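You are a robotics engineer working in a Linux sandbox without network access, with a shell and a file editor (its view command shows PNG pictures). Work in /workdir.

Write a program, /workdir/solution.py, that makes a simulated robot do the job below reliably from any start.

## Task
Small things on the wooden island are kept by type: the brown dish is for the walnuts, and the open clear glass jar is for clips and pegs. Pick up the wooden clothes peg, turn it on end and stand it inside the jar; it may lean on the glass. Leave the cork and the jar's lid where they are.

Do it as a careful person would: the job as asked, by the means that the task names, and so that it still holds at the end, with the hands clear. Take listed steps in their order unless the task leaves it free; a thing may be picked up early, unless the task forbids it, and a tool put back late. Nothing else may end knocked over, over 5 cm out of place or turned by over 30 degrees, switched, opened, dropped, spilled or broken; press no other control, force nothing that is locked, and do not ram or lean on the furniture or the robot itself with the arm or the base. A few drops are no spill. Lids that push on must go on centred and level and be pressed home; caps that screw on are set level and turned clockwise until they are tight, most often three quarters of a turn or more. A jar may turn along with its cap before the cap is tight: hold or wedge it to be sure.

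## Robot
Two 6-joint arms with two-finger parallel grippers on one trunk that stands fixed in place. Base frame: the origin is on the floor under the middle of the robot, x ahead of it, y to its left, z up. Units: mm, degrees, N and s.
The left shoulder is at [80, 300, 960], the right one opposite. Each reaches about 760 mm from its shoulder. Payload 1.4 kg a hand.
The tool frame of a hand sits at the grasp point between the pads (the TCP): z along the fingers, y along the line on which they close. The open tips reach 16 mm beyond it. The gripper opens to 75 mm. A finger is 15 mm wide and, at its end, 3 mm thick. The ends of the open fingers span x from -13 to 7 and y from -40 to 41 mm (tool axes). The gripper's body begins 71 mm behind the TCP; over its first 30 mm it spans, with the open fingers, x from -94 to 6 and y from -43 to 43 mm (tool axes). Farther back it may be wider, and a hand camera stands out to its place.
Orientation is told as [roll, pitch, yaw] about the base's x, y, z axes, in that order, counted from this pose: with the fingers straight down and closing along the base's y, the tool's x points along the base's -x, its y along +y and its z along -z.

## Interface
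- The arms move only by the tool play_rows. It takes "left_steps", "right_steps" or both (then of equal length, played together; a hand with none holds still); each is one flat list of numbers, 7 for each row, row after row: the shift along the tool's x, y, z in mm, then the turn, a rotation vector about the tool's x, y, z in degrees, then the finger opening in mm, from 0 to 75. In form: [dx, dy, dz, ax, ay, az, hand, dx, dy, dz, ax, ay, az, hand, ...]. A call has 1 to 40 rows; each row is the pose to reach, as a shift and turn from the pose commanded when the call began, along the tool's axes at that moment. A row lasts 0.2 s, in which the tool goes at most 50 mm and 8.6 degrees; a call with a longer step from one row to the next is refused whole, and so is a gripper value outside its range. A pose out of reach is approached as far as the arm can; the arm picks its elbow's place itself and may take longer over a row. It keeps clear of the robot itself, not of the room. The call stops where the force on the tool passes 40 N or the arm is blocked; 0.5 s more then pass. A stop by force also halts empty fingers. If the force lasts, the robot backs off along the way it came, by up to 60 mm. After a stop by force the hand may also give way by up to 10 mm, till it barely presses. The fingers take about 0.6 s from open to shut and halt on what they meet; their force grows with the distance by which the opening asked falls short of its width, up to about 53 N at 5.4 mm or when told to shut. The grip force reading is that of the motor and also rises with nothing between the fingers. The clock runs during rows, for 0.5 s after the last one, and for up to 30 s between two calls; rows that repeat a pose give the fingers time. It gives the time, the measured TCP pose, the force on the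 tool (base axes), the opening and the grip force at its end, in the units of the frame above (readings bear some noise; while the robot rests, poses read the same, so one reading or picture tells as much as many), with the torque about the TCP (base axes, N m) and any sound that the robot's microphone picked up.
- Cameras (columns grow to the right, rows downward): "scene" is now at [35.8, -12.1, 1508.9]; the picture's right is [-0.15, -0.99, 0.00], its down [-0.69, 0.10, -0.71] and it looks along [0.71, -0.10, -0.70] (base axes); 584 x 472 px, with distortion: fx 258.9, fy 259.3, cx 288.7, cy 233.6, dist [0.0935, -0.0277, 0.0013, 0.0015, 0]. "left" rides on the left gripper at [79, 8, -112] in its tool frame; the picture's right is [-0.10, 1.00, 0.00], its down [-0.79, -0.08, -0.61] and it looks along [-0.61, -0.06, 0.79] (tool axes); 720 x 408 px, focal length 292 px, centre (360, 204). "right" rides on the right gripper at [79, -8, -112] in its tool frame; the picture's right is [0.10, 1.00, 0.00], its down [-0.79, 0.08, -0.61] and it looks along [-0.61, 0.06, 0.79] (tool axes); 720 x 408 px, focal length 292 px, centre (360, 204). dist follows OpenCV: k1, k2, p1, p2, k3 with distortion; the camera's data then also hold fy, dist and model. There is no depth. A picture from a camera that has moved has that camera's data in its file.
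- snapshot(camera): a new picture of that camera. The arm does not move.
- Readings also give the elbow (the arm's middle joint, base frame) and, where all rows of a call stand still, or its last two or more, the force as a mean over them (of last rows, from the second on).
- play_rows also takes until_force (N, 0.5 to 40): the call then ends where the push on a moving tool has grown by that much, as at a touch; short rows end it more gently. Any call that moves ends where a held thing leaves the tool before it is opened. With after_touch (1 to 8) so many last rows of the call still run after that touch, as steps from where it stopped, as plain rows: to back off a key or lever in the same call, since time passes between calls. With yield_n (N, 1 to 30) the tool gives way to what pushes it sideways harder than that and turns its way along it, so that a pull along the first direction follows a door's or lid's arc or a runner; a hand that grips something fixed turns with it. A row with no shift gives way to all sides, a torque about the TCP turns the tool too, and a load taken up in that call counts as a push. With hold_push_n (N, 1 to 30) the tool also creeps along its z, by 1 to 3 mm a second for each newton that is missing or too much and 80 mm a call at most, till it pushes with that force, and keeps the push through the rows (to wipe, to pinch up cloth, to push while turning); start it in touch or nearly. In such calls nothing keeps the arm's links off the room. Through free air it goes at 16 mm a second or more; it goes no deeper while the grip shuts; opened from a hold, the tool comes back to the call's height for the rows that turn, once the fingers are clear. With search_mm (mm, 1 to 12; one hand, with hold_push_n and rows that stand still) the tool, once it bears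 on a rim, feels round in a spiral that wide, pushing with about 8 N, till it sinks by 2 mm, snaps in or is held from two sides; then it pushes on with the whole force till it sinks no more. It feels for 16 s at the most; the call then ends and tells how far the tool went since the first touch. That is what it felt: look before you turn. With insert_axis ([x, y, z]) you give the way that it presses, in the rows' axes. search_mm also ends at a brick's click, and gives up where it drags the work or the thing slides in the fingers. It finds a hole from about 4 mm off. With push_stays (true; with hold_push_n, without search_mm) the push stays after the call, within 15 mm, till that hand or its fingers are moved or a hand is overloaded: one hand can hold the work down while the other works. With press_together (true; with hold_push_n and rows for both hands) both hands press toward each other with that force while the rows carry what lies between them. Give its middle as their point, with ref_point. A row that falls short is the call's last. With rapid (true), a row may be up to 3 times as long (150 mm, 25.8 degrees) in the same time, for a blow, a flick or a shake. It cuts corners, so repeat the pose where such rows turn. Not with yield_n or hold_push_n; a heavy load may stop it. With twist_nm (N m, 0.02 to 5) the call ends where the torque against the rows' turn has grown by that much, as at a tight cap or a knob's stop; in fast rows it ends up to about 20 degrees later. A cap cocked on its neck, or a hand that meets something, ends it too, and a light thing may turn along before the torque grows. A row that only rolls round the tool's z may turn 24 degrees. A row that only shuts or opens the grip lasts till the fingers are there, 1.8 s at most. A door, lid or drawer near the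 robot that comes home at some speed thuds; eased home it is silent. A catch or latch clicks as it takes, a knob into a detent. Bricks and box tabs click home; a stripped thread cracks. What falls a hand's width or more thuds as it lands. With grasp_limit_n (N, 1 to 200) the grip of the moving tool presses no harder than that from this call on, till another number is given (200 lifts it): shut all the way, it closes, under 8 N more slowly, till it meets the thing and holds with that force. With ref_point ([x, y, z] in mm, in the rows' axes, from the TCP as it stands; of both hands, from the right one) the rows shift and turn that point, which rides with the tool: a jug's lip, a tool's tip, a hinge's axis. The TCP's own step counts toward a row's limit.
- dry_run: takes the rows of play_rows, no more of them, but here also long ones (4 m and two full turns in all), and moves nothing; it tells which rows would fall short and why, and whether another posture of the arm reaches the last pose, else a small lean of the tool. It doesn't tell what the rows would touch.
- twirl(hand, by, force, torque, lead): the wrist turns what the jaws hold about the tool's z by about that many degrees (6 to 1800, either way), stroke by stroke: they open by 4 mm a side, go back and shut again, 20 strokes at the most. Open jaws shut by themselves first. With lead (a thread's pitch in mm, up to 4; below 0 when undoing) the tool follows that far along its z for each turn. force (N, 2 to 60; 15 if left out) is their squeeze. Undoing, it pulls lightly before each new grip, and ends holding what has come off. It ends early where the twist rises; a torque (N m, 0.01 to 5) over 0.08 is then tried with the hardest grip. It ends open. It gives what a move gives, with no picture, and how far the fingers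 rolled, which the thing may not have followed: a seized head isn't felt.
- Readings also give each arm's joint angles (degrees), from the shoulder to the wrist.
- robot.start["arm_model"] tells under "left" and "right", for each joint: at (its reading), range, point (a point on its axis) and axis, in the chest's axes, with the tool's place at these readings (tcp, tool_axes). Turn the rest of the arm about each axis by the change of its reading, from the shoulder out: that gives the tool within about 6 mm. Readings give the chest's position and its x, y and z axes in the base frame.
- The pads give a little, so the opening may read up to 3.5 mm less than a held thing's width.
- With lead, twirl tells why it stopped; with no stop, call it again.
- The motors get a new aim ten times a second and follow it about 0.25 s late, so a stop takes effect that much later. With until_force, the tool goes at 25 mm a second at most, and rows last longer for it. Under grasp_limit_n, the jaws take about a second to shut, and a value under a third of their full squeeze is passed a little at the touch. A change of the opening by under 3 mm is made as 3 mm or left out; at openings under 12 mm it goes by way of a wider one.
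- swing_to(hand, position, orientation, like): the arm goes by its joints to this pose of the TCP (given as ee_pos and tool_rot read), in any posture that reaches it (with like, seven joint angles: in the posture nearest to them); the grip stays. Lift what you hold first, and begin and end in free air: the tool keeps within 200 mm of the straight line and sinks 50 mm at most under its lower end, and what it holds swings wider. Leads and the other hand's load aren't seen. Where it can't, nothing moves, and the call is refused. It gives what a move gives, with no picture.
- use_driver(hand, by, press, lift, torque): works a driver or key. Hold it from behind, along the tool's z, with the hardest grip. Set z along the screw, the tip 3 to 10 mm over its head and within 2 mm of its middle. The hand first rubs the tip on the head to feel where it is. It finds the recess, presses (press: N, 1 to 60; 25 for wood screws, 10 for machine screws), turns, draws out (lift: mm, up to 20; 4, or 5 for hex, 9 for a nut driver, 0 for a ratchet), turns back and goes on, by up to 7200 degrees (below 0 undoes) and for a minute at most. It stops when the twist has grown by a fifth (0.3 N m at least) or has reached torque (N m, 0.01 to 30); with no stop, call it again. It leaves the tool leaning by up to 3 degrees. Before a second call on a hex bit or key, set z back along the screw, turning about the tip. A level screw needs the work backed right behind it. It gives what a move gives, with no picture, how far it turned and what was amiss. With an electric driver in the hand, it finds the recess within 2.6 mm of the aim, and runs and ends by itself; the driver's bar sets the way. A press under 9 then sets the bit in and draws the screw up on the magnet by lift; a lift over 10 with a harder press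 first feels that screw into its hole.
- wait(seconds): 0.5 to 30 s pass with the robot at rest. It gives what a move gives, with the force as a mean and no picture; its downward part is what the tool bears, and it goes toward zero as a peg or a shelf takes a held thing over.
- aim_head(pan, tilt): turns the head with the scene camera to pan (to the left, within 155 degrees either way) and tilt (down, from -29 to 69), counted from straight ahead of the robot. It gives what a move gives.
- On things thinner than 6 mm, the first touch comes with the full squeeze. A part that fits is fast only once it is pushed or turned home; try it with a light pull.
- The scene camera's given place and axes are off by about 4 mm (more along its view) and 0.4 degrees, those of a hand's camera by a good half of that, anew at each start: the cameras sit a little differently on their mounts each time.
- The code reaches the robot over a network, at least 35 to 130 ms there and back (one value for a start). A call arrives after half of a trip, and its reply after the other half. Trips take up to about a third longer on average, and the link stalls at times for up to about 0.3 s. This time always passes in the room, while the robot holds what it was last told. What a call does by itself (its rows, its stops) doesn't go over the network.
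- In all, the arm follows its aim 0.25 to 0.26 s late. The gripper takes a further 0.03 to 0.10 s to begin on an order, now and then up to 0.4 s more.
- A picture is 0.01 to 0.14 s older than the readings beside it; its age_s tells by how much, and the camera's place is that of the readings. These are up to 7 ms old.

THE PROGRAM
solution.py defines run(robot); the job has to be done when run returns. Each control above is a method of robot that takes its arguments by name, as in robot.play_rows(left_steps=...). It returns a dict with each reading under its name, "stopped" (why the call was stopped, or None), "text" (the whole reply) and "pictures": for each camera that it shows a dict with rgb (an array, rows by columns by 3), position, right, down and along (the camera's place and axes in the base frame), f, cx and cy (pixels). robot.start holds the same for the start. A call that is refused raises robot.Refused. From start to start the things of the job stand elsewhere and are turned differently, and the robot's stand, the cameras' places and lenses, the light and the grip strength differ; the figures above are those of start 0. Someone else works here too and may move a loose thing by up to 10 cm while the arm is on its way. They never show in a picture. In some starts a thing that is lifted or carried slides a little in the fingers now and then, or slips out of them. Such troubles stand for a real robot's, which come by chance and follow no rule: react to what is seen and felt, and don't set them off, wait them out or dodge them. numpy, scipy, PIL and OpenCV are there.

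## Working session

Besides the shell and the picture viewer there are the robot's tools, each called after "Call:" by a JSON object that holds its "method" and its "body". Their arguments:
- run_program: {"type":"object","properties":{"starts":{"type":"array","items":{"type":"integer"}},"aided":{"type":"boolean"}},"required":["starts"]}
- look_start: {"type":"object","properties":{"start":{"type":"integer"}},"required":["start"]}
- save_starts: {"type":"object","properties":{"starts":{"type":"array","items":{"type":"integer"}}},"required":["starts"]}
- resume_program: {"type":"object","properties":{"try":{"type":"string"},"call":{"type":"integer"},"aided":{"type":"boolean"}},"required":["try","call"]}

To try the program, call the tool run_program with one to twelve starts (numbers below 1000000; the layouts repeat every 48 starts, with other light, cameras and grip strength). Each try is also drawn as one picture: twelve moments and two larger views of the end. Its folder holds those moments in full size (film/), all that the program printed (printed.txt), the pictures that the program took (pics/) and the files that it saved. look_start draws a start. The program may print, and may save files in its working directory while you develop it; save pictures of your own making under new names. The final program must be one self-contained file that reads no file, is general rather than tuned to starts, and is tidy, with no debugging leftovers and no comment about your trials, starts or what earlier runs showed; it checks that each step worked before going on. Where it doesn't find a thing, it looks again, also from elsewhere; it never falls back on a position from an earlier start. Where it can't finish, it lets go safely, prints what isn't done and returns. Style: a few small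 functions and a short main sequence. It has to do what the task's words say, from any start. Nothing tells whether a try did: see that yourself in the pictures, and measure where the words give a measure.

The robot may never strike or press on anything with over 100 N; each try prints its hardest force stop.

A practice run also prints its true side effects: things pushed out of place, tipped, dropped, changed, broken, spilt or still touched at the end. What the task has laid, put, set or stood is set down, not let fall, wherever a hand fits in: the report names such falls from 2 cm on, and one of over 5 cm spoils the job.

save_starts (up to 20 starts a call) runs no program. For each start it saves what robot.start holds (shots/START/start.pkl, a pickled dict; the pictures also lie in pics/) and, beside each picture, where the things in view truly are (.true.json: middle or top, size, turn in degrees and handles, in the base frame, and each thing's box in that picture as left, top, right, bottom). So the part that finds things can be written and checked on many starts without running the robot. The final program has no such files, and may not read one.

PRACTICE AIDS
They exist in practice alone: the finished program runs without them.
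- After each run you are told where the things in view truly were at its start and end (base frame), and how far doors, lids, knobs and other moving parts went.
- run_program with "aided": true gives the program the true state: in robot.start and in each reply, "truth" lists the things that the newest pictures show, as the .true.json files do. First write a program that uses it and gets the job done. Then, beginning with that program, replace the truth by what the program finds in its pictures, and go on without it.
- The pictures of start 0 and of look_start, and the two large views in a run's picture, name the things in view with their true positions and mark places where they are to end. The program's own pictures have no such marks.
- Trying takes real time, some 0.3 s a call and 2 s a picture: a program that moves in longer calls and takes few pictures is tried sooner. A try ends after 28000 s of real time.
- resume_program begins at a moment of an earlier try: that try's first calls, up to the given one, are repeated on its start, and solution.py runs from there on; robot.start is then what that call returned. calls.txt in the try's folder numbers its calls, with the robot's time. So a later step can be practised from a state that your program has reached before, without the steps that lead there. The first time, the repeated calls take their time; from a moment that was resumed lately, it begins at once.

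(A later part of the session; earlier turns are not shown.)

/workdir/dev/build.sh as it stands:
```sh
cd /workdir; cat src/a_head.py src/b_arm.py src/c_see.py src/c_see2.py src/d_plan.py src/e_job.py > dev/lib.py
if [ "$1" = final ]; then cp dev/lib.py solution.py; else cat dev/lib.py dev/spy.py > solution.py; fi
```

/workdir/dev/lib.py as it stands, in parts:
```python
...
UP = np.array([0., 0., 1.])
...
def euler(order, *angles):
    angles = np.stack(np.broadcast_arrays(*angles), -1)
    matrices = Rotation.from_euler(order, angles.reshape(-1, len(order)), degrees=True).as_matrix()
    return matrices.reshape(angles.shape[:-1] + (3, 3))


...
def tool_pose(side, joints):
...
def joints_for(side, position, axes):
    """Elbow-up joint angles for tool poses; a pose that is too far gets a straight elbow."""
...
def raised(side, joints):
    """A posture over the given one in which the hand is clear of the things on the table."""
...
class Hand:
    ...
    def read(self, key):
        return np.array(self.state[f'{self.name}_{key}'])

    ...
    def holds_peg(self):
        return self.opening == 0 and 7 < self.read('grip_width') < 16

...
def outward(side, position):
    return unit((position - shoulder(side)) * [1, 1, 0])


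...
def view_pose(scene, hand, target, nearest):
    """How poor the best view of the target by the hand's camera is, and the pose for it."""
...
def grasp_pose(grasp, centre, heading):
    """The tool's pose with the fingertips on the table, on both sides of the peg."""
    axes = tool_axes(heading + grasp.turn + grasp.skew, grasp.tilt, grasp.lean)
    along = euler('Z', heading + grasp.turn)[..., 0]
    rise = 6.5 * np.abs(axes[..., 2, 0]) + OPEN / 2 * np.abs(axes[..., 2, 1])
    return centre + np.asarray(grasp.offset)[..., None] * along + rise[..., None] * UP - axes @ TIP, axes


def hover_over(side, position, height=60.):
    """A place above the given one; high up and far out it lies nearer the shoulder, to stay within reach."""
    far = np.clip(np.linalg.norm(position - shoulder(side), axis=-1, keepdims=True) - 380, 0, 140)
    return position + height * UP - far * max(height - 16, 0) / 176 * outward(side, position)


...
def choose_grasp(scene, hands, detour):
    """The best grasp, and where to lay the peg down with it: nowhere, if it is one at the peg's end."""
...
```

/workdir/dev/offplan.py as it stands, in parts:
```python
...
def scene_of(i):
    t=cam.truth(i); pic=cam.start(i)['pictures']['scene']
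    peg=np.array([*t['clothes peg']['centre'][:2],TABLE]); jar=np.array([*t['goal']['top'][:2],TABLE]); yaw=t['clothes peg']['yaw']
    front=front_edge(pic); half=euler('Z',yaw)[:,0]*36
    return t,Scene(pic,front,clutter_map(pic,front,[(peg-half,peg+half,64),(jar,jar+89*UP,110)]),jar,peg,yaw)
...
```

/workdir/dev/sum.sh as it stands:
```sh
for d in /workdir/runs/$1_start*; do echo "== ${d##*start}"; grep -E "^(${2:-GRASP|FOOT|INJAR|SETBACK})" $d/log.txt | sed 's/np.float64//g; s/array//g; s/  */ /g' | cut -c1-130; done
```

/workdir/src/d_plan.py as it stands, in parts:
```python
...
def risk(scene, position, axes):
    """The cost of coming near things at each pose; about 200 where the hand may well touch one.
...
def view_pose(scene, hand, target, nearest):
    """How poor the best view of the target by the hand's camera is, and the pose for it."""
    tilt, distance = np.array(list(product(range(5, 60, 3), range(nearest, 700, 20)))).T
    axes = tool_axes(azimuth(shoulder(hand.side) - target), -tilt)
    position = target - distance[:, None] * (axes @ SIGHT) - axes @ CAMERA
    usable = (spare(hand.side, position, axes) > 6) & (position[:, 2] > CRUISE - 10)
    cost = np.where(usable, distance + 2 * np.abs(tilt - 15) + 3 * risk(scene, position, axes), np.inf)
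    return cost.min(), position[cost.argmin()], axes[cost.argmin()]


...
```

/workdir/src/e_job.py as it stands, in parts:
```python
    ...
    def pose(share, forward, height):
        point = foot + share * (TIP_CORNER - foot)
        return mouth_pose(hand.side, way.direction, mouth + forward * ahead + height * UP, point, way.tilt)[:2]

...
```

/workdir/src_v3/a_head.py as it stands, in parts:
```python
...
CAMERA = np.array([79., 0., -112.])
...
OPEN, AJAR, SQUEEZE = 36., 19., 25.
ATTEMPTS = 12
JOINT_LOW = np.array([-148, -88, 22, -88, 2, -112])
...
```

Call:
{"method": "run_program", "body": {"starts": [49,50,53,60,65,66,68,69,70,71,72,77], "aided": true}}

```text
start 49: the program ran to its end; ended at 505 s after 188 calls; force stops 0; side effects: none; picture: runs/022_start49/film.png
truly, at the start (base frame, mm): clothes peg middle [511.0, -5.0, 925.0], turned -48.0 degrees; nut jar top [546.0, -132.0, 924.0], turned -14.0 degrees; nut cracker middle [560.0, -400.0, 957.0], turned -90.0 degrees; nut jar middle [546.0, -132.0, 964.0], turned -14.0 degrees; cork middle [550.0, 133.0, 939.0], turned 90.0 degrees; nut cracker lever middle [560.0, -393.0, 1062.0], turned to -31.9 degrees (shut -32.0, open 9.0); compactor start key middle [585.0, 316.0, 732.0], slid to -0.0 (shut 0.0, open 4.0)
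truly, at the end (base frame, mm): clothes peg middle [555.0, -130.0, 960.0], turned -163.0 degrees; nut jar top [546.0, -132.0, 924.0], turned -14.0 degrees; nut cracker lever middle [560.0, -393.0, 1062.0], turned to -31.9 degrees (shut -32.0, open 9.0); nut cracker middle [560.0, -400.0, 957.0], turned -90.0 degrees; nut jar middle [546.0, -132.0, 964.0], turned -14.0 degrees; cork middle [550.0, 133.0, 939.0], turned 90.0 degrees
truly, parts that move: nut cracker lever turns from -32 (shut) to 9 (open) degrees: -31.9 at the start, -31.9 to -31.9 on the way, -31.9 at the end; compactor start key slides from 0 (shut) to 4 (open) mm: -0 at the start, -0 to -0 on the way, -0 at the end
Looking again, since the fingers missed the peg.
Looking again, since the peg is not to be seen in the fingers.
Looking again, since the right arm was stopped: stopped in row 6 (right hand): the held thing left the tool; the commanded pose is now the measured one.
Looking again, since the peg is not to be seen in the fingers.
Looking again, since the right arm was stopped: stopped in row 7 (right hand): the held thing left the tool; the commanded pose is now the measured one.
The peg stands in the jar.

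start 50: the program ran to its end; ended at 197 s after 74 calls; force stops 0; side effects: none; picture: runs/022_start50/film.png
truly, at the start (base frame, mm): clothes peg middle [565.0, 122.0, 925.0], turned 28.0 degrees; nut jar top [515.0, -42.0, 924.0], turned -40.0 degrees; cork middle [450.0, 220.0, 939.0], turned 90.0 degrees; nut cracker lever middle [460.0, -293.0, 1062.0], turned to -31.9 degrees (shut -32.0, open 9.0); nut cracker middle [460.0, -300.0, 957.0], turned -90.0 degrees; jar lid middle [660.0, 200.0, 927.0], turned 90.0 degrees; nut jar middle [515.0, -42.0, 964.0], turned -40.0 degrees; walnut middle [639.0, -352.0, 944.0], turned 113.0 degrees; side plate middle [660.0, -340.0, 932.0], turned 95.0 degrees
truly, at the end (base frame, mm): clothes peg middle [518.0, -44.0, 958.0], turned 139.0 degrees; nut jar top [515.0, -42.0, 924.0], turned -40.0 degrees; nut cracker lever middle [460.0, -293.0, 1062.0], turned to -31.9 degrees (shut -32.0, open 9.0); nut cracker middle [460.0, -300.0, 957.0], turned -90.0 degrees; cork middle [450.0, 220.0, 939.0], turned 90.0 degrees; walnut middle [639.0, -352.0, 944.0], turned 113.0 degrees; nut jar middle [515.0, -42.0, 964.0], turned -40.0 degrees; walnut middle [660.0, -316.0, 944.0], turned 113.0 degrees; side plate middle [660.0, -340.0, 932.0], turned 95.0 degrees; walnut middle [681.0, -352.0, 944.0], turned 103.0 degrees; jar lid middle [660.0, 200.0, 927.0], turned 90.0 degrees
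truly, parts that move: nut cracker lever turns from -32 (shut) to 9 (open) degrees: -31.9 at the start, -31.9 to -31.9 on the way, -31.9 at the end
The peg stands in the jar.

start 53: the program ran to its end; ended at 119 s after 46 calls; force stops 0; side effects: none; picture: runs/022_start53/film.png
truly, at the start (base frame, mm): clothes peg middle [582.0, 119.0, 925.0], turned -161.0 degrees; nut jar top [579.0, -23.0, 924.0], turned -116.0 degrees; cork middle [555.0, 250.0, 939.0], turned 90.0 degrees; nut cracker lever middle [510.0, -343.0, 1062.0], turned to -31.9 degrees (shut -32.0, open 9.0); nut cracker middle [510.0, -350.0, 957.0], turned -90.0 degrees; nut jar middle [579.0, -23.0, 964.0], turned -116.0 degrees; jar lid middle [710.0, 150.0, 927.0], turned 90.0 degrees
truly, at the end (base frame, mm): clothes peg middle [587.0, -20.0, 959.0], turned -39.0 degrees; nut jar top [579.0, -23.0, 924.0], turned -117.0 degrees; nut cracker lever middle [510.0, -343.0, 1062.0], turned to -31.9 degrees (shut -32.0, open 9.0); cork middle [555.0, 250.0, 939.0], turned 90.0 degrees; nut cracker middle [510.0, -350.0, 957.0], turned -90.0 degrees; nut jar middle [579.0, -23.0, 964.0], turned -117.0 degrees; walnut middle [689.0, -402.0, 944.0], turned 113.0 degrees; walnut middle [710.0, -366.0, 944.0], turned 113.0 degrees
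truly, parts that move: nut cracker lever turns from -32 (shut) to 9 (open) degrees: -31.9 at the start, -31.9 to -31.9 on the way, -31.9 at the end
The peg stands in the jar.

start 60: the program ran to its end; ended at 295 s after 108 calls; force stops 0; side effects: none; picture: runs/022_start60/film.png
truly, at the start (base frame, mm): clothes peg middle [562.0, 31.0, 925.0], turned 17.0 degrees; nut jar top [499.0, -169.0, 924.0], turned -63.0 degrees; cork middle [397.0, 200.0, 939.0], turned 90.0 degrees; nut cracker lever middle [460.0, -393.0, 1062.0], turned to -31.9 degrees (shut -32.0, open 9.0); nut cracker middle [460.0, -400.0, 957.0], turned -90.0 degrees; nut jar middle [499.0, -169.0, 964.0], turned -63.0 degrees; walnut middle [639.0, -452.0, 944.0], turned 113.0 degrees; jar lid middle [660.0, 100.0, 927.0], turned 90.0 degrees; walnut middle [660.0, -416.0, 944.0], turned 113.0 degrees; side plate middle [660.0, -440.0, 932.0], turned 95.0 degrees
truly, at the end (base frame, mm): clothes peg middle [507.0, -169.0, 960.0], turned -160.0 degrees; nut jar top [499.0, -169.0, 924.0], turned -63.0 degrees; nut cracker lever middle [460.0, -393.0, 1062.0], turned to -31.9 degrees (shut -32.0, open 9.0); cork middle [397.0, 200.0, 939.0], turned 90.0 degrees; nut cracker middle [460.0, -400.0, 957.0], turned -90.0 degrees; nut jar middle [499.0, -169.0, 964.0], turned -63.0 degrees; walnut middle [639.0, -452.0, 944.0], turned 113.0 degrees; walnut middle [660.0, -416.0, 944.0], turned 113.0 degrees; side plate middle [660.0, -440.0, 932.0], turned 95.0 degrees; walnut middle [681.0, -452.0, 944.0], turned 103.0 degrees; jar lid middle [660.0, 100.0, 927.0], turned 90.0 degrees
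truly, parts that move: nut cracker lever turns from -32 (shut) to 9 (open) degrees: -31.9 at the start, -31.9 to -31.9 on the way, -31.9 at the end
Looking again, since the right arm was stopped: stopped in row 5 (right hand): the held thing left the tool; the commanded pose is now the measured one.
Looking again, since the right arm was stopped: stopped in row 6 (right hand): the held thing left the tool; the commanded pose is now the measured one.
The peg stands in the jar.

start 65: the program ran to its end; ended at 178 s after 69 calls; force stops 0; side effects: none; picture: runs/022_start65/film.png
truly, at the start (base frame, mm): clothes peg middle [530.0, 51.0, 925.0], turned -175.0 degrees; nut jar top [577.0, -22.0, 924.0], turned 58.0 degrees; cork middle [450.0, 132.0, 939.0], turned 90.0 degrees; nut cracker lever middle [460.0, -343.0, 1062.0], turned to -31.9 degrees (shut -32.0, open 9.0); nut cracker middle [460.0, -350.0, 957.0], turned -90.0 degrees; jar lid middle [660.0, 150.0, 927.0], turned 90.0 degrees; walnut middle [639.0, -402.0, 944.0], turned 113.0 degrees; nut jar middle [577.0, -22.0, 964.0], turned 58.0 degrees; side plate middle [660.0, -390.0, 932.0], turned 95.0 degrees; walnut middle [660.0, -366.0, 944.0], turned 113.0 degrees
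truly, at the end (base frame, mm): clothes peg middle [586.0, -19.0, 960.0], turned 29.0 degrees; nut jar top [577.0, -22.0, 924.0], turned 58.0 degrees; nut cracker lever middle [460.0, -343.0, 1062.0], turned to -31.9 degrees (shut -32.0, open 9.0); nut cracker middle [460.0, -350.0, 957.0], turned -90.0 degrees; cork middle [450.0, 132.0, 939.0], turned 90.0 degrees; walnut middle [639.0, -402.0, 944.0], turned 113.0 degrees; walnut middle [660.0, -366.0, 944.0], turned 113.0 degrees; side plate middle [660.0, -390.0, 932.0], turned 95.0 degrees; walnut middle [681.0, -402.0, 944.0], turned 103.0 degrees; nut jar middle [577.0, -22.0, 964.0], turned 58.0 degrees; jar lid middle [660.0, 150.0, 927.0], turned 90.0 degrees
truly, parts that move: nut cracker lever turns from -32 (shut) to 9 (open) degrees: -31.9 at the start, -31.9 to -31.9 on the way, -31.9 at the end
The peg stands in the jar.

start 66: the program ran to its end; ended at 181 s after 74 calls; force stops 0; side effects: none; picture: runs/022_start66/film.png
truly, at the start (base frame, mm): clothes peg middle [489.0, 192.0, 925.0], turned -73.0 degrees; nut jar top [609.0, 64.0, 924.0], turned 163.0 degrees; nut cracker lever middle [510.0, -293.0, 1062.0], turned to -31.9 degrees (shut -32.0, open 9.0); nut cracker middle [510.0, -300.0, 957.0], turned -90.0 degrees; nut jar middle [609.0, 64.0, 964.0], turned 163.0 degrees; jar lid middle [710.0, 200.0, 927.0], turned 90.0 degrees
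truly, at the end (base frame, mm): clothes peg middle [613.0, 55.0, 960.0], turned 160.0 degrees; nut jar top [609.0, 64.0, 924.0], turned 163.0 degrees; nut cracker lever middle [510.0, -293.0, 1062.0], turned to -31.9 degrees (shut -32.0, open 9.0); cork middle [500.0, 417.0, 939.0], turned 90.0 degrees; nut cracker middle [510.0, -300.0, 957.0], turned -90.0 degrees; nut jar middle [609.0, 64.0, 964.0], turned 163.0 degrees; walnut middle [689.0, -352.0, 944.0], turned 113.0 degrees; walnut middle [710.0, -316.0, 944.0], turned 113.0 degrees
truly, parts that move: nut cracker lever turns from -32 (shut) to 9 (open) degrees: -31.9 at the start, -31.9 to -31.9 on the way, -31.9 at the end
The peg stands in the jar.

start 68: the program ran to its end; ended at 113 s after 46 calls; force stops 0; side effects: none; picture: runs/022_start68/film.png
truly, at the start (base frame, mm): clothes peg middle [574.0, 112.0, 925.0], turned 18.0 degrees; nut jar top [541.0, -94.0, 924.0], turned 155.0 degrees; cork middle [450.0, 300.0, 939.0], turned 90.0 degrees; nut cracker lever middle [460.0, -343.0, 1062.0], turned to -31.9 degrees (shut -32.0, open 9.0); nut cracker middle [460.0, -350.0, 957.0], turned -90.0 degrees; jar lid middle [660.0, 150.0, 927.0], turned 90.0 degrees; walnut middle [639.0, -402.0, 944.0], turned 113.0 degrees; side plate middle [660.0, -390.0, 932.0], turned 95.0 degrees; walnut middle [660.0, -366.0, 944.0], turned 113.0 degrees
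truly, at the end (base frame, mm): clothes peg middle [547.0, -91.0, 960.0], turned -163.0 degrees; nut jar top [541.0, -94.0, 924.0], turned 155.0 degrees; nut cracker lever middle [460.0, -343.0, 1062.0], turned to -31.9 degrees (shut -32.0, open 9.0); cork middle [450.0, 300.0, 939.0], turned 90.0 degrees; nut cracker middle [460.0, -350.0, 957.0], turned -90.0 degrees; nut jar middle [541.0, -94.0, 964.0], turned 155.0 degrees; walnut middle [639.0, -402.0, 944.0], turned 113.0 degrees; walnut middle [660.0, -366.0, 944.0], turned 113.0 degrees; side plate middle [660.0, -390.0, 932.0], turned 95.0 degrees; walnut middle [681.0, -402.0, 944.0], turned 103.0 degrees; jar lid middle [660.0, 150.0, 927.0], turned 90.0 degrees
truly, parts that move: nut cracker lever turns from -32 (shut) to 9 (open) degrees: -31.9 at the start, -31.9 to -31.9 on the way, -31.9 at the end
The peg stands in the jar.

start 69: the program ran to its end; ended at 172 s after 69 calls; force stops 0; side effects: none; picture: runs/022_start69/film.png
truly, at the start (base frame, mm): clothes peg middle [585.0, 162.0, 925.0], turned 26.0 degrees; nut jar top [443.0, 38.0, 924.0], turned 60.0 degrees; cork middle [404.0, 400.0, 939.0], turned 90.0 degrees; nut jar middle [443.0, 38.0, 964.0], turned 60.0 degrees; nut cracker lever middle [460.0, -193.0, 1062.0], turned to -31.9 degrees (shut -32.0, open 9.0); nut cracker middle [460.0, -200.0, 957.0], turned -90.0 degrees; jar lid middle [660.0, 300.0, 927.0], turned 90.0 degrees
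truly, at the end (base frame, mm): clothes peg middle [450.0, 37.0, 959.0], turned 147.0 degrees; nut jar top [443.0, 38.0, 924.0], turned 60.0 degrees; nut cracker lever middle [460.0, -193.0, 1062.0], turned to -31.9 degrees (shut -32.0, open 9.0); cork middle [404.0, 400.0, 939.0], turned 90.0 degrees; nut cracker middle [460.0, -200.0, 957.0], turned -90.0 degrees; nut jar middle [443.0, 38.0, 964.0], turned 60.0 degrees; walnut middle [639.0, -252.0, 944.0], turned 113.0 degrees; jar lid middle [660.0, 300.0, 927.0], turned 90.0 degrees; walnut middle [660.0, -216.0, 944.0], turned 113.0 degrees; side plate middle [660.0, -240.0, 932.0], turned 95.0 degrees; walnut middle [681.0, -252.0, 944.0], turned 103.0 degrees
truly, parts that move: nut cracker lever turns from -32 (shut) to 9 (open) degrees: -31.9 at the start, -31.9 to -31.9 on the way, -31.9 at the end
The peg stands in the jar.

start 70: the program ran to its end; ended at 122 s after 45 calls; force stops 0; side effects: none; picture: runs/022_start70/film.png
truly, at the start (base frame, mm): clothes peg middle [439.0, 63.0, 925.0], turned -110.0 degrees; nut jar top [533.0, -10.0, 924.0], turned -51.0 degrees; cork middle [450.0, 195.0, 939.0], turned 90.0 degrees; nut cracker lever middle [460.0, -343.0, 1062.0], turned to -31.9 degrees (shut -32.0, open 9.0); nut cracker middle [460.0, -350.0, 957.0], turned -90.0 degrees; nut jar middle [533.0, -10.0, 964.0], turned -51.0 degrees; jar lid middle [660.0, 150.0, 927.0], turned 90.0 degrees; walnut middle [639.0, -402.0, 944.0], turned 113.0 degrees; side plate middle [660.0, -390.0, 932.0], turned 95.0 degrees; walnut middle [660.0, -366.0, 944.0], turned 113.0 degrees
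truly, at the end (base frame, mm): clothes peg middle [541.0, -10.0, 960.0], turned -56.0 degrees; nut jar top [533.0, -10.0, 924.0], turned -51.0 degrees; nut cracker lever middle [460.0, -343.0, 1062.0], turned to -31.9 degrees (shut -32.0, open 9.0); cork middle [450.0, 195.0, 939.0], turned 90.0 degrees; nut cracker middle [460.0, -350.0, 957.0], turned -90.0 degrees; walnut middle [639.0, -402.0, 944.0], turned 113.0 degrees; walnut middle [660.0, -366.0, 944.0], turned 113.0 degrees; nut jar middle [533.0, -10.0, 964.0], turned -51.0 degrees; side plate middle [660.0, -390.0, 932.0], turned 95.0 degrees; jar lid middle [660.0, 150.0, 927.0], turned 90.0 degrees; walnut middle [681.0, -402.0, 944.0], turned 103.0 degrees
truly, parts that move: nut cracker lever turns from -32 (shut) to 9 (open) degrees: -31.9 at the start, -31.9 to -31.9 on the way, -31.9 at the end
The peg stands in the jar.

start 71: the program ran to its end; ended at 183 s after 70 calls; force stops 0; side effects: none; picture: runs/022_start71/film.png
truly, at the start (base frame, mm): clothes peg middle [571.0, 14.0, 925.0], turned 1.0 degrees; nut jar top [468.0, -69.0, 924.0], turned -71.0 degrees; nut cracker lever middle [460.0, -393.0, 1062.0], turned to -31.9 degrees (shut -32.0, open 9.0); nut cracker middle [460.0, -400.0, 957.0], turned -90.0 degrees; cork middle [520.0, 200.0, 939.0], turned 90.0 degrees; walnut middle [639.0, -452.0, 944.0], turned 113.0 degrees; nut jar middle [468.0, -69.0, 964.0], turned -71.0 degrees; jar lid middle [660.0, 100.0, 927.0], turned 90.0 degrees; walnut middle [660.0, -416.0, 944.0], turned 113.0 degrees; side plate middle [660.0, -440.0, 932.0], turned 95.0 degrees; walnut middle [681.0, -452.0, 944.0], turned 103.0 degrees
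truly, at the end (base frame, mm): clothes peg middle [471.0, -73.0, 959.0], turned 139.0 degrees; nut jar top [468.0, -69.0, 924.0], turned -70.0 degrees; nut cracker lever middle [460.0, -393.0, 1062.0], turned to -31.9 degrees (shut -32.0, open 9.0); nut cracker middle [460.0, -400.0, 957.0], turned -90.0 degrees; cork middle [520.0, 200.0, 939.0], turned 90.0 degrees; nut jar middle [468.0, -69.0, 964.0], turned -70.0 degrees; walnut middle [639.0, -452.0, 944.0], turned 113.0 degrees; walnut middle [660.0, -416.0, 944.0], turned 113.0 degrees; side plate middle [660.0, -440.0, 932.0], turned 95.0 degrees; walnut middle [681.0, -452.0, 944.0], turned 103.0 degrees
truly, parts that move: nut cracker lever turns from -32 (shut) to 9 (open) degrees: -31.9 at the start, -31.9 to -31.9 on the way, -31.9 at the end
The peg stands in the jar.

start 72: the program ran to its end; ended at 128 s after 50 calls; force stops 0; side effects: none; picture: runs/022_start72/film.png
truly, at the start (base frame, mm): clothes peg middle [503.0, 93.0, 925.0], turned 57.0 degrees; nut jar top [503.0, -75.0, 924.0], turned 16.0 degrees; cork middle [450.0, 237.0, 939.0], turned 90.0 degrees; nut cracker lever middle [460.0, -393.0, 1062.0], turned to -31.9 degrees (shut -32.0, open 9.0); nut cracker middle [460.0, -400.0, 957.0], turned -90.0 degrees; walnut middle [639.0, -452.0, 944.0], turned 113.0 degrees; jar lid middle [660.0, 100.0, 927.0], turned 90.0 degrees; walnut middle [660.0, -416.0, 944.0], turned 113.0 degrees; side plate middle [660.0, -440.0, 932.0], turned 95.0 degrees; nut jar middle [503.0, -75.0, 964.0], turned 16.0 degrees; walnut middle [681.0, -452.0, 944.0], turned 103.0 degrees
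truly, at the end (base frame, mm): clothes peg middle [513.0, -80.0, 960.0], turned 143.0 degrees; nut jar top [503.0, -75.0, 924.0], turned 16.0 degrees; nut cracker lever middle [460.0, -393.0, 1062.0], turned to -31.9 degrees (shut -32.0, open 9.0); cork middle [450.0, 237.0, 939.0], turned 90.0 degrees; nut cracker middle [460.0, -400.0, 957.0], turned -90.0 degrees; nut jar middle [503.0, -75.0, 964.0], turned 16.0 degrees; walnut middle [639.0, -452.0, 944.0], turned 113.0 degrees; walnut middle [660.0, -416.0, 944.0], turned 113.0 degrees; side plate middle [660.0, -440.0, 932.0], turned 95.0 degrees; walnut middle [681.0, -452.0, 944.0], turned 103.0 degrees
truly, parts that move: nut cracker lever turns from -32 (shut) to 9 (open) degrees: -31.9 at the start, -31.9 to -31.9 on the way, -31.9 at the end
The peg stands in the jar.

start 77: the program ran to its end; ended at 180 s after 69 calls; force stops 0; side effects: none; picture: runs/022_start77/film.png
truly, at the start (base frame, mm): clothes peg middle [597.0, 66.0, 925.0], turned -2.0 degrees; nut jar top [629.0, -71.0, 924.0], turned -52.0 degrees; cork middle [600.0, 302.0, 939.0], turned 90.0 degrees; nut cracker middle [610.0, -350.0, 957.0], turned -90.0 degrees; nut cracker lever middle [610.0, -343.0, 1062.0], turned to -31.9 degrees (shut -32.0, open 9.0); nut jar middle [629.0, -71.0, 964.0], turned -52.0 degrees
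truly, at the end (base frame, mm): clothes peg middle [637.0, -66.0, 960.0], turned -160.0 degrees; nut jar top [629.0, -71.0, 924.0], turned -52.0 degrees; nut cracker lever middle [610.0, -343.0, 1062.0], turned to -31.9 degrees (shut -32.0, open 9.0); cork middle [600.0, 302.0, 939.0], turned 90.0 degrees; nut cracker middle [610.0, -350.0, 957.0], turned -90.0 degrees; nut jar middle [629.0, -71.0, 964.0], turned -52.0 degrees
truly, parts that move: nut cracker lever turns from -32 (shut) to 9 (open) degrees: -31.9 at the start, -31.9 to -31.9 on the way, -31.9 at the end
The peg stands in the jar.
```

```bash
cd /workdir; grep -vE "fit_peg [0-9]+ \(6, 6\)|done survey|fit_jar [0-9]+ 35" runs/022_start49/log.txt | sed 's/np.float64//g; s/array//g; s/  */ /g' | awk '/^ #/{ if ($0 ~ /T0|d0|stopped/ || prev ~ /d0/) print; prev=$0; next} {print}' | cut -c1-150 | head -130
```

```text
 sightings [('1.13', ([511., 6.])), ('0.56', ([ 573., -163.])), ('0.53', ([568., -92.]))]
FOUND 4 [506. 2. 920.] 131 [ 541.7 -129.1 920. ] | ([511.0, -5.0, 925.0], -48.0, 0, [920.0, 930.0])
GRASP right [180. 20. 30. 4. -28.] None [ 1.2 19.5 45. 8. 24.5]
 fit_peg 5 (14, 14) 0.64 [510.6 6.7 921.1] az 133 el -4 | ([511.0, -5.0, 925.0], -48.0, 0, [920.0, 930.0])
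 fit_peg 6 (6, 5) 0.66 [513.4 2.5 921.6] az 133 el -4 | ([511.0, -5.0, 925.0], -48.0, 0, [920.0, 930.0])
 #16 50.0 r n13 T0 [489.7, 26.8, 938.1] [-2.3, -1.6, 3.9] 36.2 [ 50 49 0 55 63 119 -105] 
 #17 51.8 r n2 d0 [489.1, 25.7, 937.3] [-6.5, -5.0, 1.4] 23.4 [ 50 49 0 55 63 119 -105] 
 #18 53.4 r n5 T0 [489.2, 25.8, 937.1] [-2.3, -0.1, 4.9] 23.5 [ 50 49 0 55 63 119 -105] 
 #19 55.2 r n2 d0 [489.2, 24.6, 935.8] [0.0, 4.2, 6.7] 0.0 [ 50 49 0 57 62 120 -106] 
 #20 56.5 r n2 d0 [495.0, 35.8, 938.7] [-1.9, 0.4, 3.5] 35.8 [ 50 49 0 56 59 120 -106] 
 #21 57.7 r n3 d14 [490.4, 30.2, 938.7] [-3.4, -2.9, -0.1] 35.8 [ 50 50 0 54 63 119 -106] 
SETBACK in pick_up the fingers missed the peg
 sightings [('1.29', ([544., 9.])), ('0.56', ([ 570., -152.])), ('0.59', ([469., 127.]))]
FOUND 11 [536. 2. 920.] 174 [ 541.8 -129.5 920. ] | ([542.0, -1.0, 925.0], -9.0, 0, [920.0, 930.0])
GRASP right [ 0 9 -40 0 0] (([ 459., -220., 920.]), 252.0) [ 1.2 19.5 45. 8. 24.5]
 fit_peg 12 (14, 14) 0.56 [536.2 0.3 930.8] az 174 el -0 | ([542.0, -1.0, 925.0], -9.0, 0, [920.0, 930.0])
 fit_peg 13 (6, 5) 0.51 [529.3 -3.3 933.5] az 174 el 1 | ([542.0, -1.0, 925.0], -9.0, 0, [920.0, 930.0])
 #37 97.6 r n13 T0 [518.4, -2.5, 939.2] [3.3, 2.2, 4.2] 35.8 [ 37 40 0 66 39 111 28] 
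 #38 99.0 r n2 d0 [519.6, -2.6, 939.0] [-1.2, -1.7, 0.7] 21.1 [ 37 40 0 66 39 111 28] 
 #39 100.7 r n5 T0 [519.6, -2.3, 938.6] [0.7, 1.9, 5.4] 21.1 [ 37 40 0 66 38 112 28] 
 #40 102.3 r n2 d0 [520.4, -2.1, 938.7] [-0.7, -0.3, 4.0] 11.4 [ 37 40 0 67 38 112 28] 
 #41 103.5 r n3 d18 [517.3, -4.6, 941.5] [-3.4, -3.2, -2.6] 11.4 [ 37 40 0 65 41 112 28] 
done pick_up
 #45 118.0 r n18 T0 [458.4, -227.8, 939.5] [1.1, -1.2, 5.1] 11.4 [ 0 18 0 96 50 52 -67] 
 #46 119.6 r n2 d0 [455.7, -226.1, 941.3] [0.3, 0.7, 1.0] 36.3 [ 0 18 0 96 50 51 -66] 
 #47 120.9 r n3 d22 [452.8, -228.7, 942.0] [-0.7, -0.5, -2.0] 36.3 [ 0 18 0 95 52 52 -66] 
 sightings [('1.26', ([ 466., -205.])), ('0.61', ([ 586., -151.])), ('0.63', ([448., 118.]))]
FOUND 18 [ 462. -210. 920.] 72 [ 541.4 -126.8 920. ] | ([463.0, -209.0, 925.0], 70.0, 0, [920.0, 930.0])
GRASP right [ 0. 0. 30. 0. -28.] None [ 1.2 19.8 45. 8. 24.5]
 fit_peg 19 (14, 14) 0.67 [ 460.3 -204.7 930. ] az 73 el 5 | ([463.0, -209.0, 925.0], 70.0, 0, [920.0, 930.0])
 fit_peg 20 (6, 5) 0.69 [ 458.6 -202.9 930.4] az 72 el 5 | ([463.0, -209.0, 925.0], 70.0, 0, [920.0, 930.0])
 #61 161.9 r n13 T0 [447.0, -236.4, 942.1] [0.5, -2.1, 5.6] 35.8 [ -9 19 0 102 54 60 101] 
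 #62 164.0 r n2 d0 [450.2, -236.8, 941.8] [0.2, -2.4, 4.3] 17.8 [ -9 18 0 102 52 60 101] 
 #63 165.7 r n5 T0 [450.3, -236.8, 941.7] [0.0, -2.3, 5.0] 17.8 [ -9 19 0 102 52 60 101] 
 #64 167.1 r n2 d0 [451.0, -237.0, 941.5] [-2.1, -0.6, 4.2] 11.7 [ -9 19 0 102 52 60 101] 
 #65 168.3 r n3 d19 [446.3, -235.0, 946.4] [-3.2, -0.4, -2.0] 11.7 [ -8 18 0 101 55 60 101] 
done pick_up
 fit_jar 21 14 0.68 [ 540.3 -131.8 1017.5] | [546.0, -132.0, 924.0]
 fit_jar 22 14 0.61 [ 543.9 -127.3 1018.3] | [546.0, -132.0, 924.0]
 fit_peg 23 (5, 1.5) 0.28 [ 437. -119.2 1075.7] az -134 el -65 | ([460.0, -108.0, 1063.0], 24.0, 109, [1028.0, 1099.0])
 fit_peg 24 (5, 1.5) 0.34 [ 455.5 -108. 1075.4] az 28 el -70 | ([460.0, -108.0, 1063.0], 24.0, 109, [1028.0, 1099.0])
SETBACK in held_foot the peg is not to be seen in the fingers
SETBACK in bring_to_jar the peg is not to be seen in the fingers
 #73 198.8 r n18 T0 [452.5, -241.2, 947.7] [1.2, -1.8, 4.8] 11.4 [ -9 19 0 100 55 59 100] 
 #74 200.4 r n2 d0 [452.4, -241.8, 948.6] [0.7, -0.3, 0.1] 36.5 [-10 19 0 100 55 59 100] 
 #75 201.7 r n3 d22 [449.7, -241.1, 953.3] [-1.4, 0.1, -1.1] 36.5 [ -9 19 0 99 58 60 100] 
 sightings [('1.27', ([ 468., -205.])), ('0.58', ([ 581., -144.])), ('0.64', ([461., 121.]))]
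FOUND 29 [ 464. -212. 920.] 72 [ 542.3 -128. 920. ] | ([466.0, -209.0, 925.0], 70.0, 0, [920.0, 930.0])
GRASP right [ 0. 0. 30. 0. -28.] None [ 1.2 19.6 45. 8. 24.5]
 fit_peg 30 (14, 14) 0.65 [ 462.6 -203.8 929.6] az 72 el 5 | ([466.0, -209.0, 925.0], 70.0, 0, [920.0, 930.0])
 fit_peg 31 (6, 5) 0.68 [ 461.8 -204.4 930.4] az 73 el 4 | ([466.0, -209.0, 925.0], 70.0, 0, [920.0, 930.0])
 #91 250.6 r n13 T0 [453.8, -238.0, 942.3] [1.6, -2.0, 5.3] 35.8 [ -9 20 0 100 55 60 99] 
 #92 252.5 r n2 d0 [456.4, -238.1, 941.6] [0.2, -1.1, 3.6] 17.9 [ -9 20 0 100 53 60 99] 
 #93 254.2 r n5 T0 [456.5, -238.2, 941.3] [0.6, -1.6, 6.2] 17.8 [ -9 20 0 100 53 59 99] 
 #94 255.4 r n2 d0 [458.0, -238.1, 941.4] [-1.3, -1.0, 4.8] 11.7 [ -9 20 0 100 52 59 99] 
 #95 256.6 r n3 d22 [451.7, -235.4, 944.9] [1.4, -0.6, -2.3] 11.7 [ -8 20 0 99 56 60 100] 
 #96 258.9 r n6 d57 [453.2, -238.2, 1000.1] [-0.3, -0.4, -0.8] 0.0 [ -9 17 0 91 65 60 100] stopped in row 6 (right hand): the held thing left the tool
SETBACK in pick_up the right arm was stopped: stopped in row 6 (right hand): the held thing left the tool; the commanded pose is now the measured one
 sightings [('1.26', ([ 462., -222.])), ('0.60', ([ 589., -149.])), ('0.66', ([460., 120.]))]
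FOUND 36 [ 454. -224. 920.] 77 [ 540.6 -128. 920. ] | ([458.0, -224.0, 925.0], 72.0, 0, [920.0, 930.0])
GRASP right [ 0. 0. 30. 0. -28.] None [ 1.2 19.7 45. 8. 24.5]
 fit_peg 37 (14, 14) 0.69 [ 455.7 -220. 928. ] az 74 el 5 | ([458.0, -224.0, 925.0], 72.0, 0, [920.0, 930.0])
 fit_peg 38 (6, 5) 0.67 [ 454.5 -219. 929. ] az 74 el 5 | ([458.0, -224.0, 925.0], 72.0, 0, [920.0, 930.0])
 #110 304.9 r n13 T0 [445.2, -253.3, 941.7] [0.7, -2.6, 5.0] 36.2 [-11 20 0 101 56 60 96] 
 #111 306.8 r n2 d0 [448.1, -253.6, 941.3] [-0.6, -1.6, 4.5] 17.9 [-11 20 0 101 55 60 96] 
 #112 308.4 r n5 T0 [448.2, -253.7, 941.2] [0.9, -2.6, 4.7] 17.9 [-11 20 0 101 55 60 96] 
 #113 309.8 r n2 d0 [448.7, -253.6, 941.2] [1.1, -3.6, 4.6] 11.7 [-11 20 0 101 54 60 96] 
 #114 311.1 r n3 d17 [443.9, -252.5, 945.2] [-2.0, -0.2, -1.0] 11.7 [-11 20 0 100 57 60 96] 
done pick_up
 fit_jar 39 14 0.67 [ 540.5 -132.2 1017.6] | [546.0, -132.0, 924.0]
 fit_jar 40 14 0.60 [ 543.2 -126.6 1018.5] | [546.0, -132.0, 924.0]
 fit_peg 41 (5, 1.5) 0.27 [ 432.7 -120.9 1076.9] az -137 el -64 | ([464.0, -109.0, 1067.0], 21.0, 122, [1033.0, 1100.0])
 fit_peg 42 (5, 1.5) 0.28 [ 449.8 -113.3 1074.8] az 17 el -78 | ([464.0, -109.0, 1067.0], 21.0, 122, [1033.0, 1100.0])
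SETBACK in held_foot the peg is not to be seen in the fingers
SETBACK in bring_to_jar the peg is not to be seen in the fingers
 #122 341.0 r n18 T0 [442.7, -257.1, 945.1] [1.0, -1.1, 5.3] 11.4 [-12 22 0 96 62 60 90] 
 #123 342.2 r n2 d0 [441.8, -257.2, 942.0] [0.4, -1.8, 3.4] 36.3 [-12 23 0 96 62 60 90] 
 #124 343.5 r n3 d22 [439.4, -257.1, 947.4] [-1.3, -0.8, -2.6] 36.5 [-12 23 0 95 64 60 90] 
 sightings [('1.25', ([ 455., -219.])), ('0.57', ([ 591., -149.])), ('0.65', ([447., 117.]))]
FOUND 47 [ 448. -218. 920.] 78 [ 541.8 -126.5 920. ] | ([453.0, -222.0, 925.0], 76.0, 0, [920.0, 930.0])
GRASP right [ 0. 0. 30. 0. -28.] None [ 1.2 19.8 45. 8. 24.5]
 fit_peg 48 (14, 14) 0.68 [ 449.7 -218.3 930.4] az 79 el 4 | ([453.0, -222.0, 925.0], 76.0, 0, [920.0, 930.0])
 fit_peg 49 (6, 5) 0.70 [ 448.9 -219.6 929.4] az 78 el 4 | ([453.0, -222.0, 925.0], 76.0, 0, [920.0, 930.0])
 #140 389.4 r n13 T0 [442.1, -255.4, 941.5] [1.5, -1.8, 5.4] 35.8 [-12 21 0 98 59 59 91] 
 #141 391.5 r n2 d0 [444.6, -256.0, 941.4] [-0.5, -0.2, 3.3] 17.8 [-12 21 0 99 58 59 91] 
 #142 393.2 r n5 T0 [444.7, -255.9, 941.2] [1.1, -0.9, 6.0] 17.8 [-12 21 0 99 57 59 91] 
 #143 395.1 r n2 d0 [445.9, -255.7, 941.1] [1.8, -1.2, 5.2] 11.7 [-12 21 0 99 57 59 91] 
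 #144 396.3 r n3 d16 [442.1, -256.4, 945.1] [-0.2, -0.1, -0.3] 11.7 [-12 21 0 98 60 59 91] 
 #145 398.6 r n7 d57 [443.4, -256.7, 991.8] [-0.8, -0.6, -0.1] 0.0 [-12 20 0 89 69 59 90] stopped in row 7 (right hand): the held thing left the tool;
SETBACK in pick_up the right arm was stopped: stopped in row 7 (right hand): the held thing left the tool; the commanded pose is now the measured one
 sightings [('1.24', ([ 454., -229.])), ('0.57', ([ 611., -127.]))]
FOUND 53 [ 448. -230. 920.] 82 [ 541.9 -127.4 920. ] | ([450.0, -231.0, 925.0], 76.0, 0, [920.0, 930.0])
GRASP right [ 0. 0. 30. 0. -28.] None [ 1.2 19.7 45. 8. 24.5]
 fit_peg 54 (14, 14) 0.65 [ 447.1 -228.1 929.3] az 78 el 5 | ([450.0, -231.0, 925.0], 76.0, 0, [920.0, 930.0])
 fit_peg 55 (6, 5) 0.68 [ 445.7 -226.8 929.2] az 77 el 4 | ([450.0, -231.0, 925.0], 76.0, 0, [920.0, 930.0])
 #159 440.7 r n13 T0 [438.2, -261.1, 941.6] [0.7, -1.3, 5.3] 36.0 [-13 21 0 99 59 60 90] 
 #160 442.9 r n2 d0 [441.3, -261.5, 941.3] [0.4, -1.5, 4.4] 17.9 [-13 21 0 99 58 60 90] 
 #161 444.5 r n5 T0 [441.4, -261.5, 941.2] [0.5, -2.0, 5.2] 17.9 [-13 21 0 99 58 60 90] 
 #162 445.7 r n2 d0 [442.4, -261.6, 941.2] [2.3, -2.1, 5.3] 11.7 [-13 21 0 99 58 60 90] 
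 #163 446.9 r n3 d18 [437.1, -261.0, 947.1] [-3.2, -0.1, -0.5] 11.7 [-13 21 0 98 61 60 90] 
done pick_up
 fit_jar 56 14 0.67 [ 540.3 -131.8 1017.8] | [546.0, -132.0, 924.0]
 fit_jar 57 14 0.61 [ 544.1 -127.6 1018.1] | [546.0, -132.0, 924.0]
 fit_peg 58 (5, 1.5) 0.62 [ 435.6 -119. 1071.5] az -153 el -68 | ([435.0, -120.0, 1068.0], -158.0, 71, [1032.0, 1103.0])
 fit_peg 59 (5, 1.5) 0.64 [ 435.4 -119.1 1071.7] az -154 el -70 | ([435.0, -120.0, 1068.0], -158.0, 71, [1032.0, 1103.0])
FOOT [49.5 -2.1 48.2]
done bring_to_jar
 fit_jar 60 6 0.51 [ 544.4 -134.5 1016.2] | [546.0, -132.0, 924.0]
 #176 477.0 r n2 d0 [546.0, -134.4, 1008.5] [4.9, 2.2, 1.7] 18.7 [19 23 0 80 32 89 -1] 
 #177 479.2 r n8 d41 [533.5, -138.3, 1042.9] [0.2, -0.7, -2.6] 18.7 [19 20 0 75 39 89 -1] 
done stand_in_jar
 fit_jar 62 14 0.66 [ 541.4 -134.6 1017.3] | [546.0, -132.0, 924.0]
 fit_peg 63 (2, 3.5) 0.37 [ 539.9 -138.3 967.4] az -132 el 74 | ([555.0, -130.0, 960.0], -163.0, 74, [924.0, 996.0])
 fit_jar 64 14 0.64 [ 543.8 -128. 1017.9] | [546.0, -132.0, 924.0]
 fit_peg 65 (2, 3.5) 0.41 [ 539.7 -127.1 968. ] az -179 el 74 | ([555.0, -130.0, 960.0], -163.0, 74, [924.0, 996.0])
INJAR True ([555.0, -130.0, 960.0], -163.0, 74, [924.0, 996.0])
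```

```bash
cd /workdir; grep -B9 -A1 "stopped in row" runs/022_start60/log.txt | sed 's/np.float64//g; s/array//g; s/  */ /g' | cut -c1-150; grep -E "^(GRASP|FOUND)" runs/022_start60/log.txt | cut -c1-150
```

```text
 fit_peg 12 (6, 5) 0.62 [501.5 -54.2 922. ] az 144 el -4 | ([502.0, -55.0, 925.0], -36.0, 0, [920.0, 930.0])
 #41 120.5 r n3 d21 [472.1, -34.5, 950.1] [-0.5, 0.2, 1.8] 35.5 [ 47 40 0 68 65 119 -104] 
 #42 123.7 r n13 T0 [472.0, -34.2, 940.6] [1.8, 4.2, 5.4] 35.5 [ 47 40 0 70 63 120 -104] 
 #43 125.1 r n2 d0 [473.4, -33.1, 940.4] [0.7, 2.3, 4.1] 20.5 [ 47 40 0 70 63 120 -104] 
 #44 126.8 r n5 T0 [473.4, -33.1, 940.3] [1.1, 4.4, 5.6] 20.5 [ 47 40 0 70 62 120 -104] 
 #45 128.4 r n2 d0 [474.4, -33.1, 940.5] [-1.0, 1.4, 3.2] 11.5 [ 47 40 0 70 62 120 -104] 
 #46 129.7 r n3 d23 [474.2, -35.8, 950.7] [0.3, -0.5, -0.4] 11.5 [ 47 40 0 68 65 120 -104] 
 #47 131.3 r n5 d57 [449.1, -49.6, 988.7] [1.1, 0.3, -2.1] 11.5 [ 48 33 0 70 71 120 -103] 
done pick_up
 #48 133.8 r n35 d232 [476.7, -16.1, 1073.9] [0.7, 0.2, 1.6] 0.0 [ 48 38 0 44 79 120 -102] stopped in row 5 (right hand): the held thing left the tool
SETBACK in bring_to_jar the right arm was stopped: stopped in row 5 (right hand): the held thing left the tool; the commanded pose is now the measured
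 #49 137.6 r n16 d333 [359.1, -299.1, 1200.5] [1.1, 1.2, 2.5] 74.6 [ 0 -12 0 72 82 75 -90] 
--
 #58 167.4 r n4 d45 [400.6, -5.3, 965.4] [-0.9, -0.4, 1.0] 35.8 [ 56 31 0 78 65 119 -99] 
 #59 168.4 r n2 d3 [399.7, -4.7, 961.5] [-1.8, -2.2, 0.4] 35.8 [ 56 32 0 78 65 120 -100] 
 fit_peg 19 (6, 5) 0.65 [435.6 -16.2 922.6] az 154 el -4 | ([436.0, -18.0, 925.0], -25.0, 0, [920.0, 930.0])
 #61 172.0 r n3 d12 [403.2, -2.2, 949.6] [-2.6, -3.7, -0.9] 35.8 [ 56 34 0 77 65 120 -99] 
 #62 175.2 r n13 T0 [404.4, 0.2, 941.3] [0.4, 3.4, 4.4] 35.5 [ 56 34 0 79 62 120 -98] 
 #63 176.9 r n2 d0 [404.4, -0.2, 941.3] [-0.5, 0.5, 3.9] 19.8 [ 56 34 0 79 61 120 -98] 
 #64 178.5 r n5 T0 [404.4, -0.2, 941.2] [-1.7, 1.9, 5.4] 19.8 [ 56 34 0 80 61 120 -98] 
 #65 180.0 r n2 d0 [405.3, -0.3, 941.3] [-0.3, 2.3, 4.0] 11.5 [ 56 34 0 80 61 121 -98] 
 #66 181.2 r n3 d20 [403.9, -2.9, 945.8] [-1.4, -1.8, -1.3] 11.5 [ 56 34 0 78 64 120 -99] 
 #67 183.7 r n6 d59 [391.7, -13.4, 997.5] [0.1, 1.4, -0.3] 1.0 [ 57 29 0 74 72 120 -98] stopped in row 6 (right hand): the held thing left the tool; t
SETBACK in pick_up the right arm was stopped: stopped in row 6 (right hand): the held thing left the tool; the commanded pose is now the measured one
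 #68 188.7 r n22 d353 [356.1, -299.2, 1199.6] [-0.2, 2.6, -1.7] 74.6 [ 0 -13 0 73 82 75 -90] 
FOUND 3 [568.  24. 920.] 19 [ 498.2 -170.   920. ] | ([562.0, 31.0, 925.0], 17.0, 0, [920.0, 930.0])
GRASP right [180   0 -40   0   8] (array([507., -60., 920.]), 324.0) [ 1.2 16.5 45.   8.  24.5]
FOUND 10 [504. -56. 920.] 139 [ 498.2 -169.7  920. ] | ([502.0, -55.0, 925.0], -36.0, 0, [920.0, 930.0])
GRASP right [180.   5.  30.   0. -28.] None [ 1.2 16.6 45.   8.  24.5]
FOUND 17 [438. -22. 920.] 155 [ 498.3 -170.   920. ] | ([436.0, -18.0, 925.0], -25.0, 0, [920.0, 930.0])
GRASP right [180.   0.  30.   0. -28.] None [ 1.2 16.5 45.   8.  24.5]
FOUND 24 [406. -24. 920.] 151 [ 498.  -169.7  920. ] | ([407.0, -22.0, 925.0], -27.0, 0, [920.0, 930.0])
GRASP right [180.   0.  30.   0. -28.] None [ 1.2 16.6 45.   8.  24.5]
```

```bash
cd /workdir/dev; cat > edge.py <<'EOF'
from offplan import *
def path(side,a,b):
    st=[a,raised(side,a),raised(side,b),b]
    return np.vstack([np.linspace(p,q,20) for p,q in zip(st,st[1:])])
for i in range(31):
    t,sc=scene_of(i); front=t['nut cracker']['centre'][0]-162; out=[]
    for k in range(4):
        g,spot=choose_grasp(sc,hands,25+10*k); s=g.hand.side
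        p,a=grasp_pose(g,sc.peg,sc.heading); held=(sc.peg+5*UP-p)@a
        J=[joints_for(s,hover_over(s,p),a)]
        if spot is None:
            mouth=sc.jar+89*UP
            for aside in (-55,55): J.append(joints_for(s,*view_pose(sc,g.hand,mouth+aside*np.cross(UP,outward(s,mouth))-40*UP,250)[1:]))
        else:
            p2,a2=grasp_pose(g._replace(skew=0),*spot); J.append(joints_for(s,hover_over(s,p2),a2))
        for u,v in zip(J,J[1:]):
            P,A=tool_pose(s,path(s,u,v)); c=P+A@held; out.append(int(c[:,0].min()-front))
        if spot is None: break
        sc=sc._replace(peg=spot[0],heading=spot[1]); out.append('|')
    print(i,*out)
EOF
timeout 500 python edge.py | column -c 160
```

```text
bash: column: command not found
Exception ignored on flushing sys.stdout:
BrokenPipeError: [Errno 32] Broken pipe
```

```bash
cd /workdir/dev; timeout 500 python edge.py | paste - - -
```

```text
0 141 | 74 74	1 -20 -20	2 113 113
3 178 | 91 91	4 95 107	5 106 106
6 124 141	7 102 60	8 140 | 60 60
9 91 91	10 166 | 112 112	11 18 | 7 7
12 144 | 68 68	13 57 | 20 20	14 151 | 153 175
15 160 | 163 191	16 117 150	17 100 | 101 164
18 76 | 78 141	19 118 | 121 210	20 123 123
21 141 | 56 56	22 117 117	23 159 | 64 64
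24 75 75	25 19 | 39 103	26 91 91
27 137 | 135 176	28 115 | 110 122	29 -11 | 31 46
30 78 | 2 2		
```

```bash
cd /workdir; python - <<'EOF'
def sub(path, old, new):
    s=open(path).read(); assert s.count(old)==1,(path,old,s.count(old)); open(path,'w').write(s.replace(old,new))
sub('src/d_plan.py','''    """How poor the best view of the target by the hand's camera is, and the pose for it."""''','''    """How poor the best view of the target by the hand's camera is, and the pose. A held peg stays over the table."""''')
sub('src/d_plan.py','''    cost = np.where(usable, distance + 2 * np.abs(tilt - 15) + 3 * risk(scene, position, axes), np.inf)
''','''    overhang = hand.holds_peg() * np.maximum(scene.front + 50 - position[:, 0], 0)
    cost = np.where(usable, distance + 2 * np.abs(tilt - 15) + 3 * risk(scene, position, axes) + 2 * overhang, np.inf)
''')
sub('src/a_head.py','ATTEMPTS = 12','ATTEMPTS = 15')
sub('dev/offplan.py',"else -1\n","else -1\n    def holds_peg(s): return HOLD\nHOLD=True\n")
EOF
sh dev/build.sh; cd dev; cat > edge2.py <<'EOF'
import offplan
from offplan import *
for i in (0,1,7,8,11,13,21,25,29,30):
    t,sc=scene_of(i); front=t['nut cracker']['centre'][0]-162
    half=euler('Z',sc.heading)[:,0]*36
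    for h in hands:
        o=[]
        for hold in (False,True):
            offplan.HOLD=hold; mouth=sc.jar+89*UP
            for aside in (-55,55):
                tg=mouth+aside*np.cross(UP,outward(h.side,mouth))-40*UP
                c,p,a=view_pose(sc,h,tg,250); o.append('x%+d z%d t%d d%d'%(p[0]-front,p[2],np.degrees(np.arccos(-a[2,2])),np.linalg.norm(p+a@CAMERA-tg)))
        print(i,h.name[0],*o,sep=' | ')
EOF
python edge2.py
```

```text
0 | l | x+82 z1103 t41 d309 | x+144 z1103 t41 d309 | x+82 z1103 t41 d309 | x+144 z1103 t41 d309
0 | r | x+72 z1107 t44 d329 | x+123 z1099 t29 d270 | x+72 z1107 t44 d329 | x+123 z1099 t29 d270
1 | l | x+18 z1097 t44 d309 | x+76 z1097 t44 d309 | x+18 z1097 t44 d309 | x+76 z1097 t44 d309
1 | r | x-23 z1116 t47 d369 | x+62 z1095 t32 d270 | x-23 z1116 t47 d369 | x+62 z1095 t32 d270
7 | l | x+48 z1104 t35 d289 | x+115 z1104 t35 d290 | x+48 z1104 t35 d289 | x+115 z1104 t35 d290
7 | r | x+113 z1102 t25 d269 | x+72 z1102 t25 d270 | x+113 z1102 t25 d269 | x+72 z1102 t25 d270
8 | l | x+77 z1098 t37 d290 | x+132 z1098 t37 d290 | x+77 z1098 t37 d290 | x+132 z1098 t37 d290
8 | r | x+75 z1141 t34 d350 | x+99 z1095 t31 d270 | x+75 z1141 t34 d350 | x+99 z1095 t31 d270
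11 | l | x+55 z1095 t52 d370 | x+94 z1095 t52 d370 | x+55 z1095 t52 d370 | x+94 z1095 t52 d370
11 | r | x+13 z1152 t47 d449 | x+69 z1098 t50 d350 | x+13 z1152 t47 d449 | x+69 z1098 t50 d350
13 | l | x+26 z1099 t29 d270 | x+81 z1099 t29 d269 | x+26 z1099 t29 d270 | x+81 z1099 t29 d269
13 | r | x+84 z1099 t28 d270 | x+26 z1099 t29 d269 | x+84 z1099 t28 d270 | x+26 z1099 t29 d269
21 | l | x+62 z1099 t29 d269 | x+115 z1099 t29 d270 | x+62 z1099 t29 d269 | x+115 z1099 t29 d270
21 | r | x+51 z1098 t47 d330 | x+57 z1095 t31 d270 | x+51 z1098 t47 d330 | x+57 z1095 t31 d270
25 | l | x+105 z1095 t53 d369 | x+138 z1095 t52 d370 | x+105 z1095 t53 d369 | x+138 z1095 t52 d370
25 | r | x+80 z1116 t52 d430 | x+77 z1122 t50 d409 | x+80 z1116 t52 d430 | x+77 z1122 t50 d409
29 | l | x+25 z1098 t46 d330 | x+71 z1098 t46 d330 | x+25 z1098 t46 d330 | x+71 z1098 t46 d330
29 | r | x+79 z1103 t41 d309 | x+46 z1103 t41 d310 | x+79 z1103 t41 d309 | x+46 z1103 t41 d310
30 | l | x+6 z1098 t38 d290 | x+63 z1098 t37 d290 | x+6 z1098 t38 d290 | x+63 z1098 t37 d290
30 | r | x+71 z1095 t31 d270 | x+28 z1095 t31 d270 | x+71 z1095 t31 d270 | x+28 z1095 t31 d270
```

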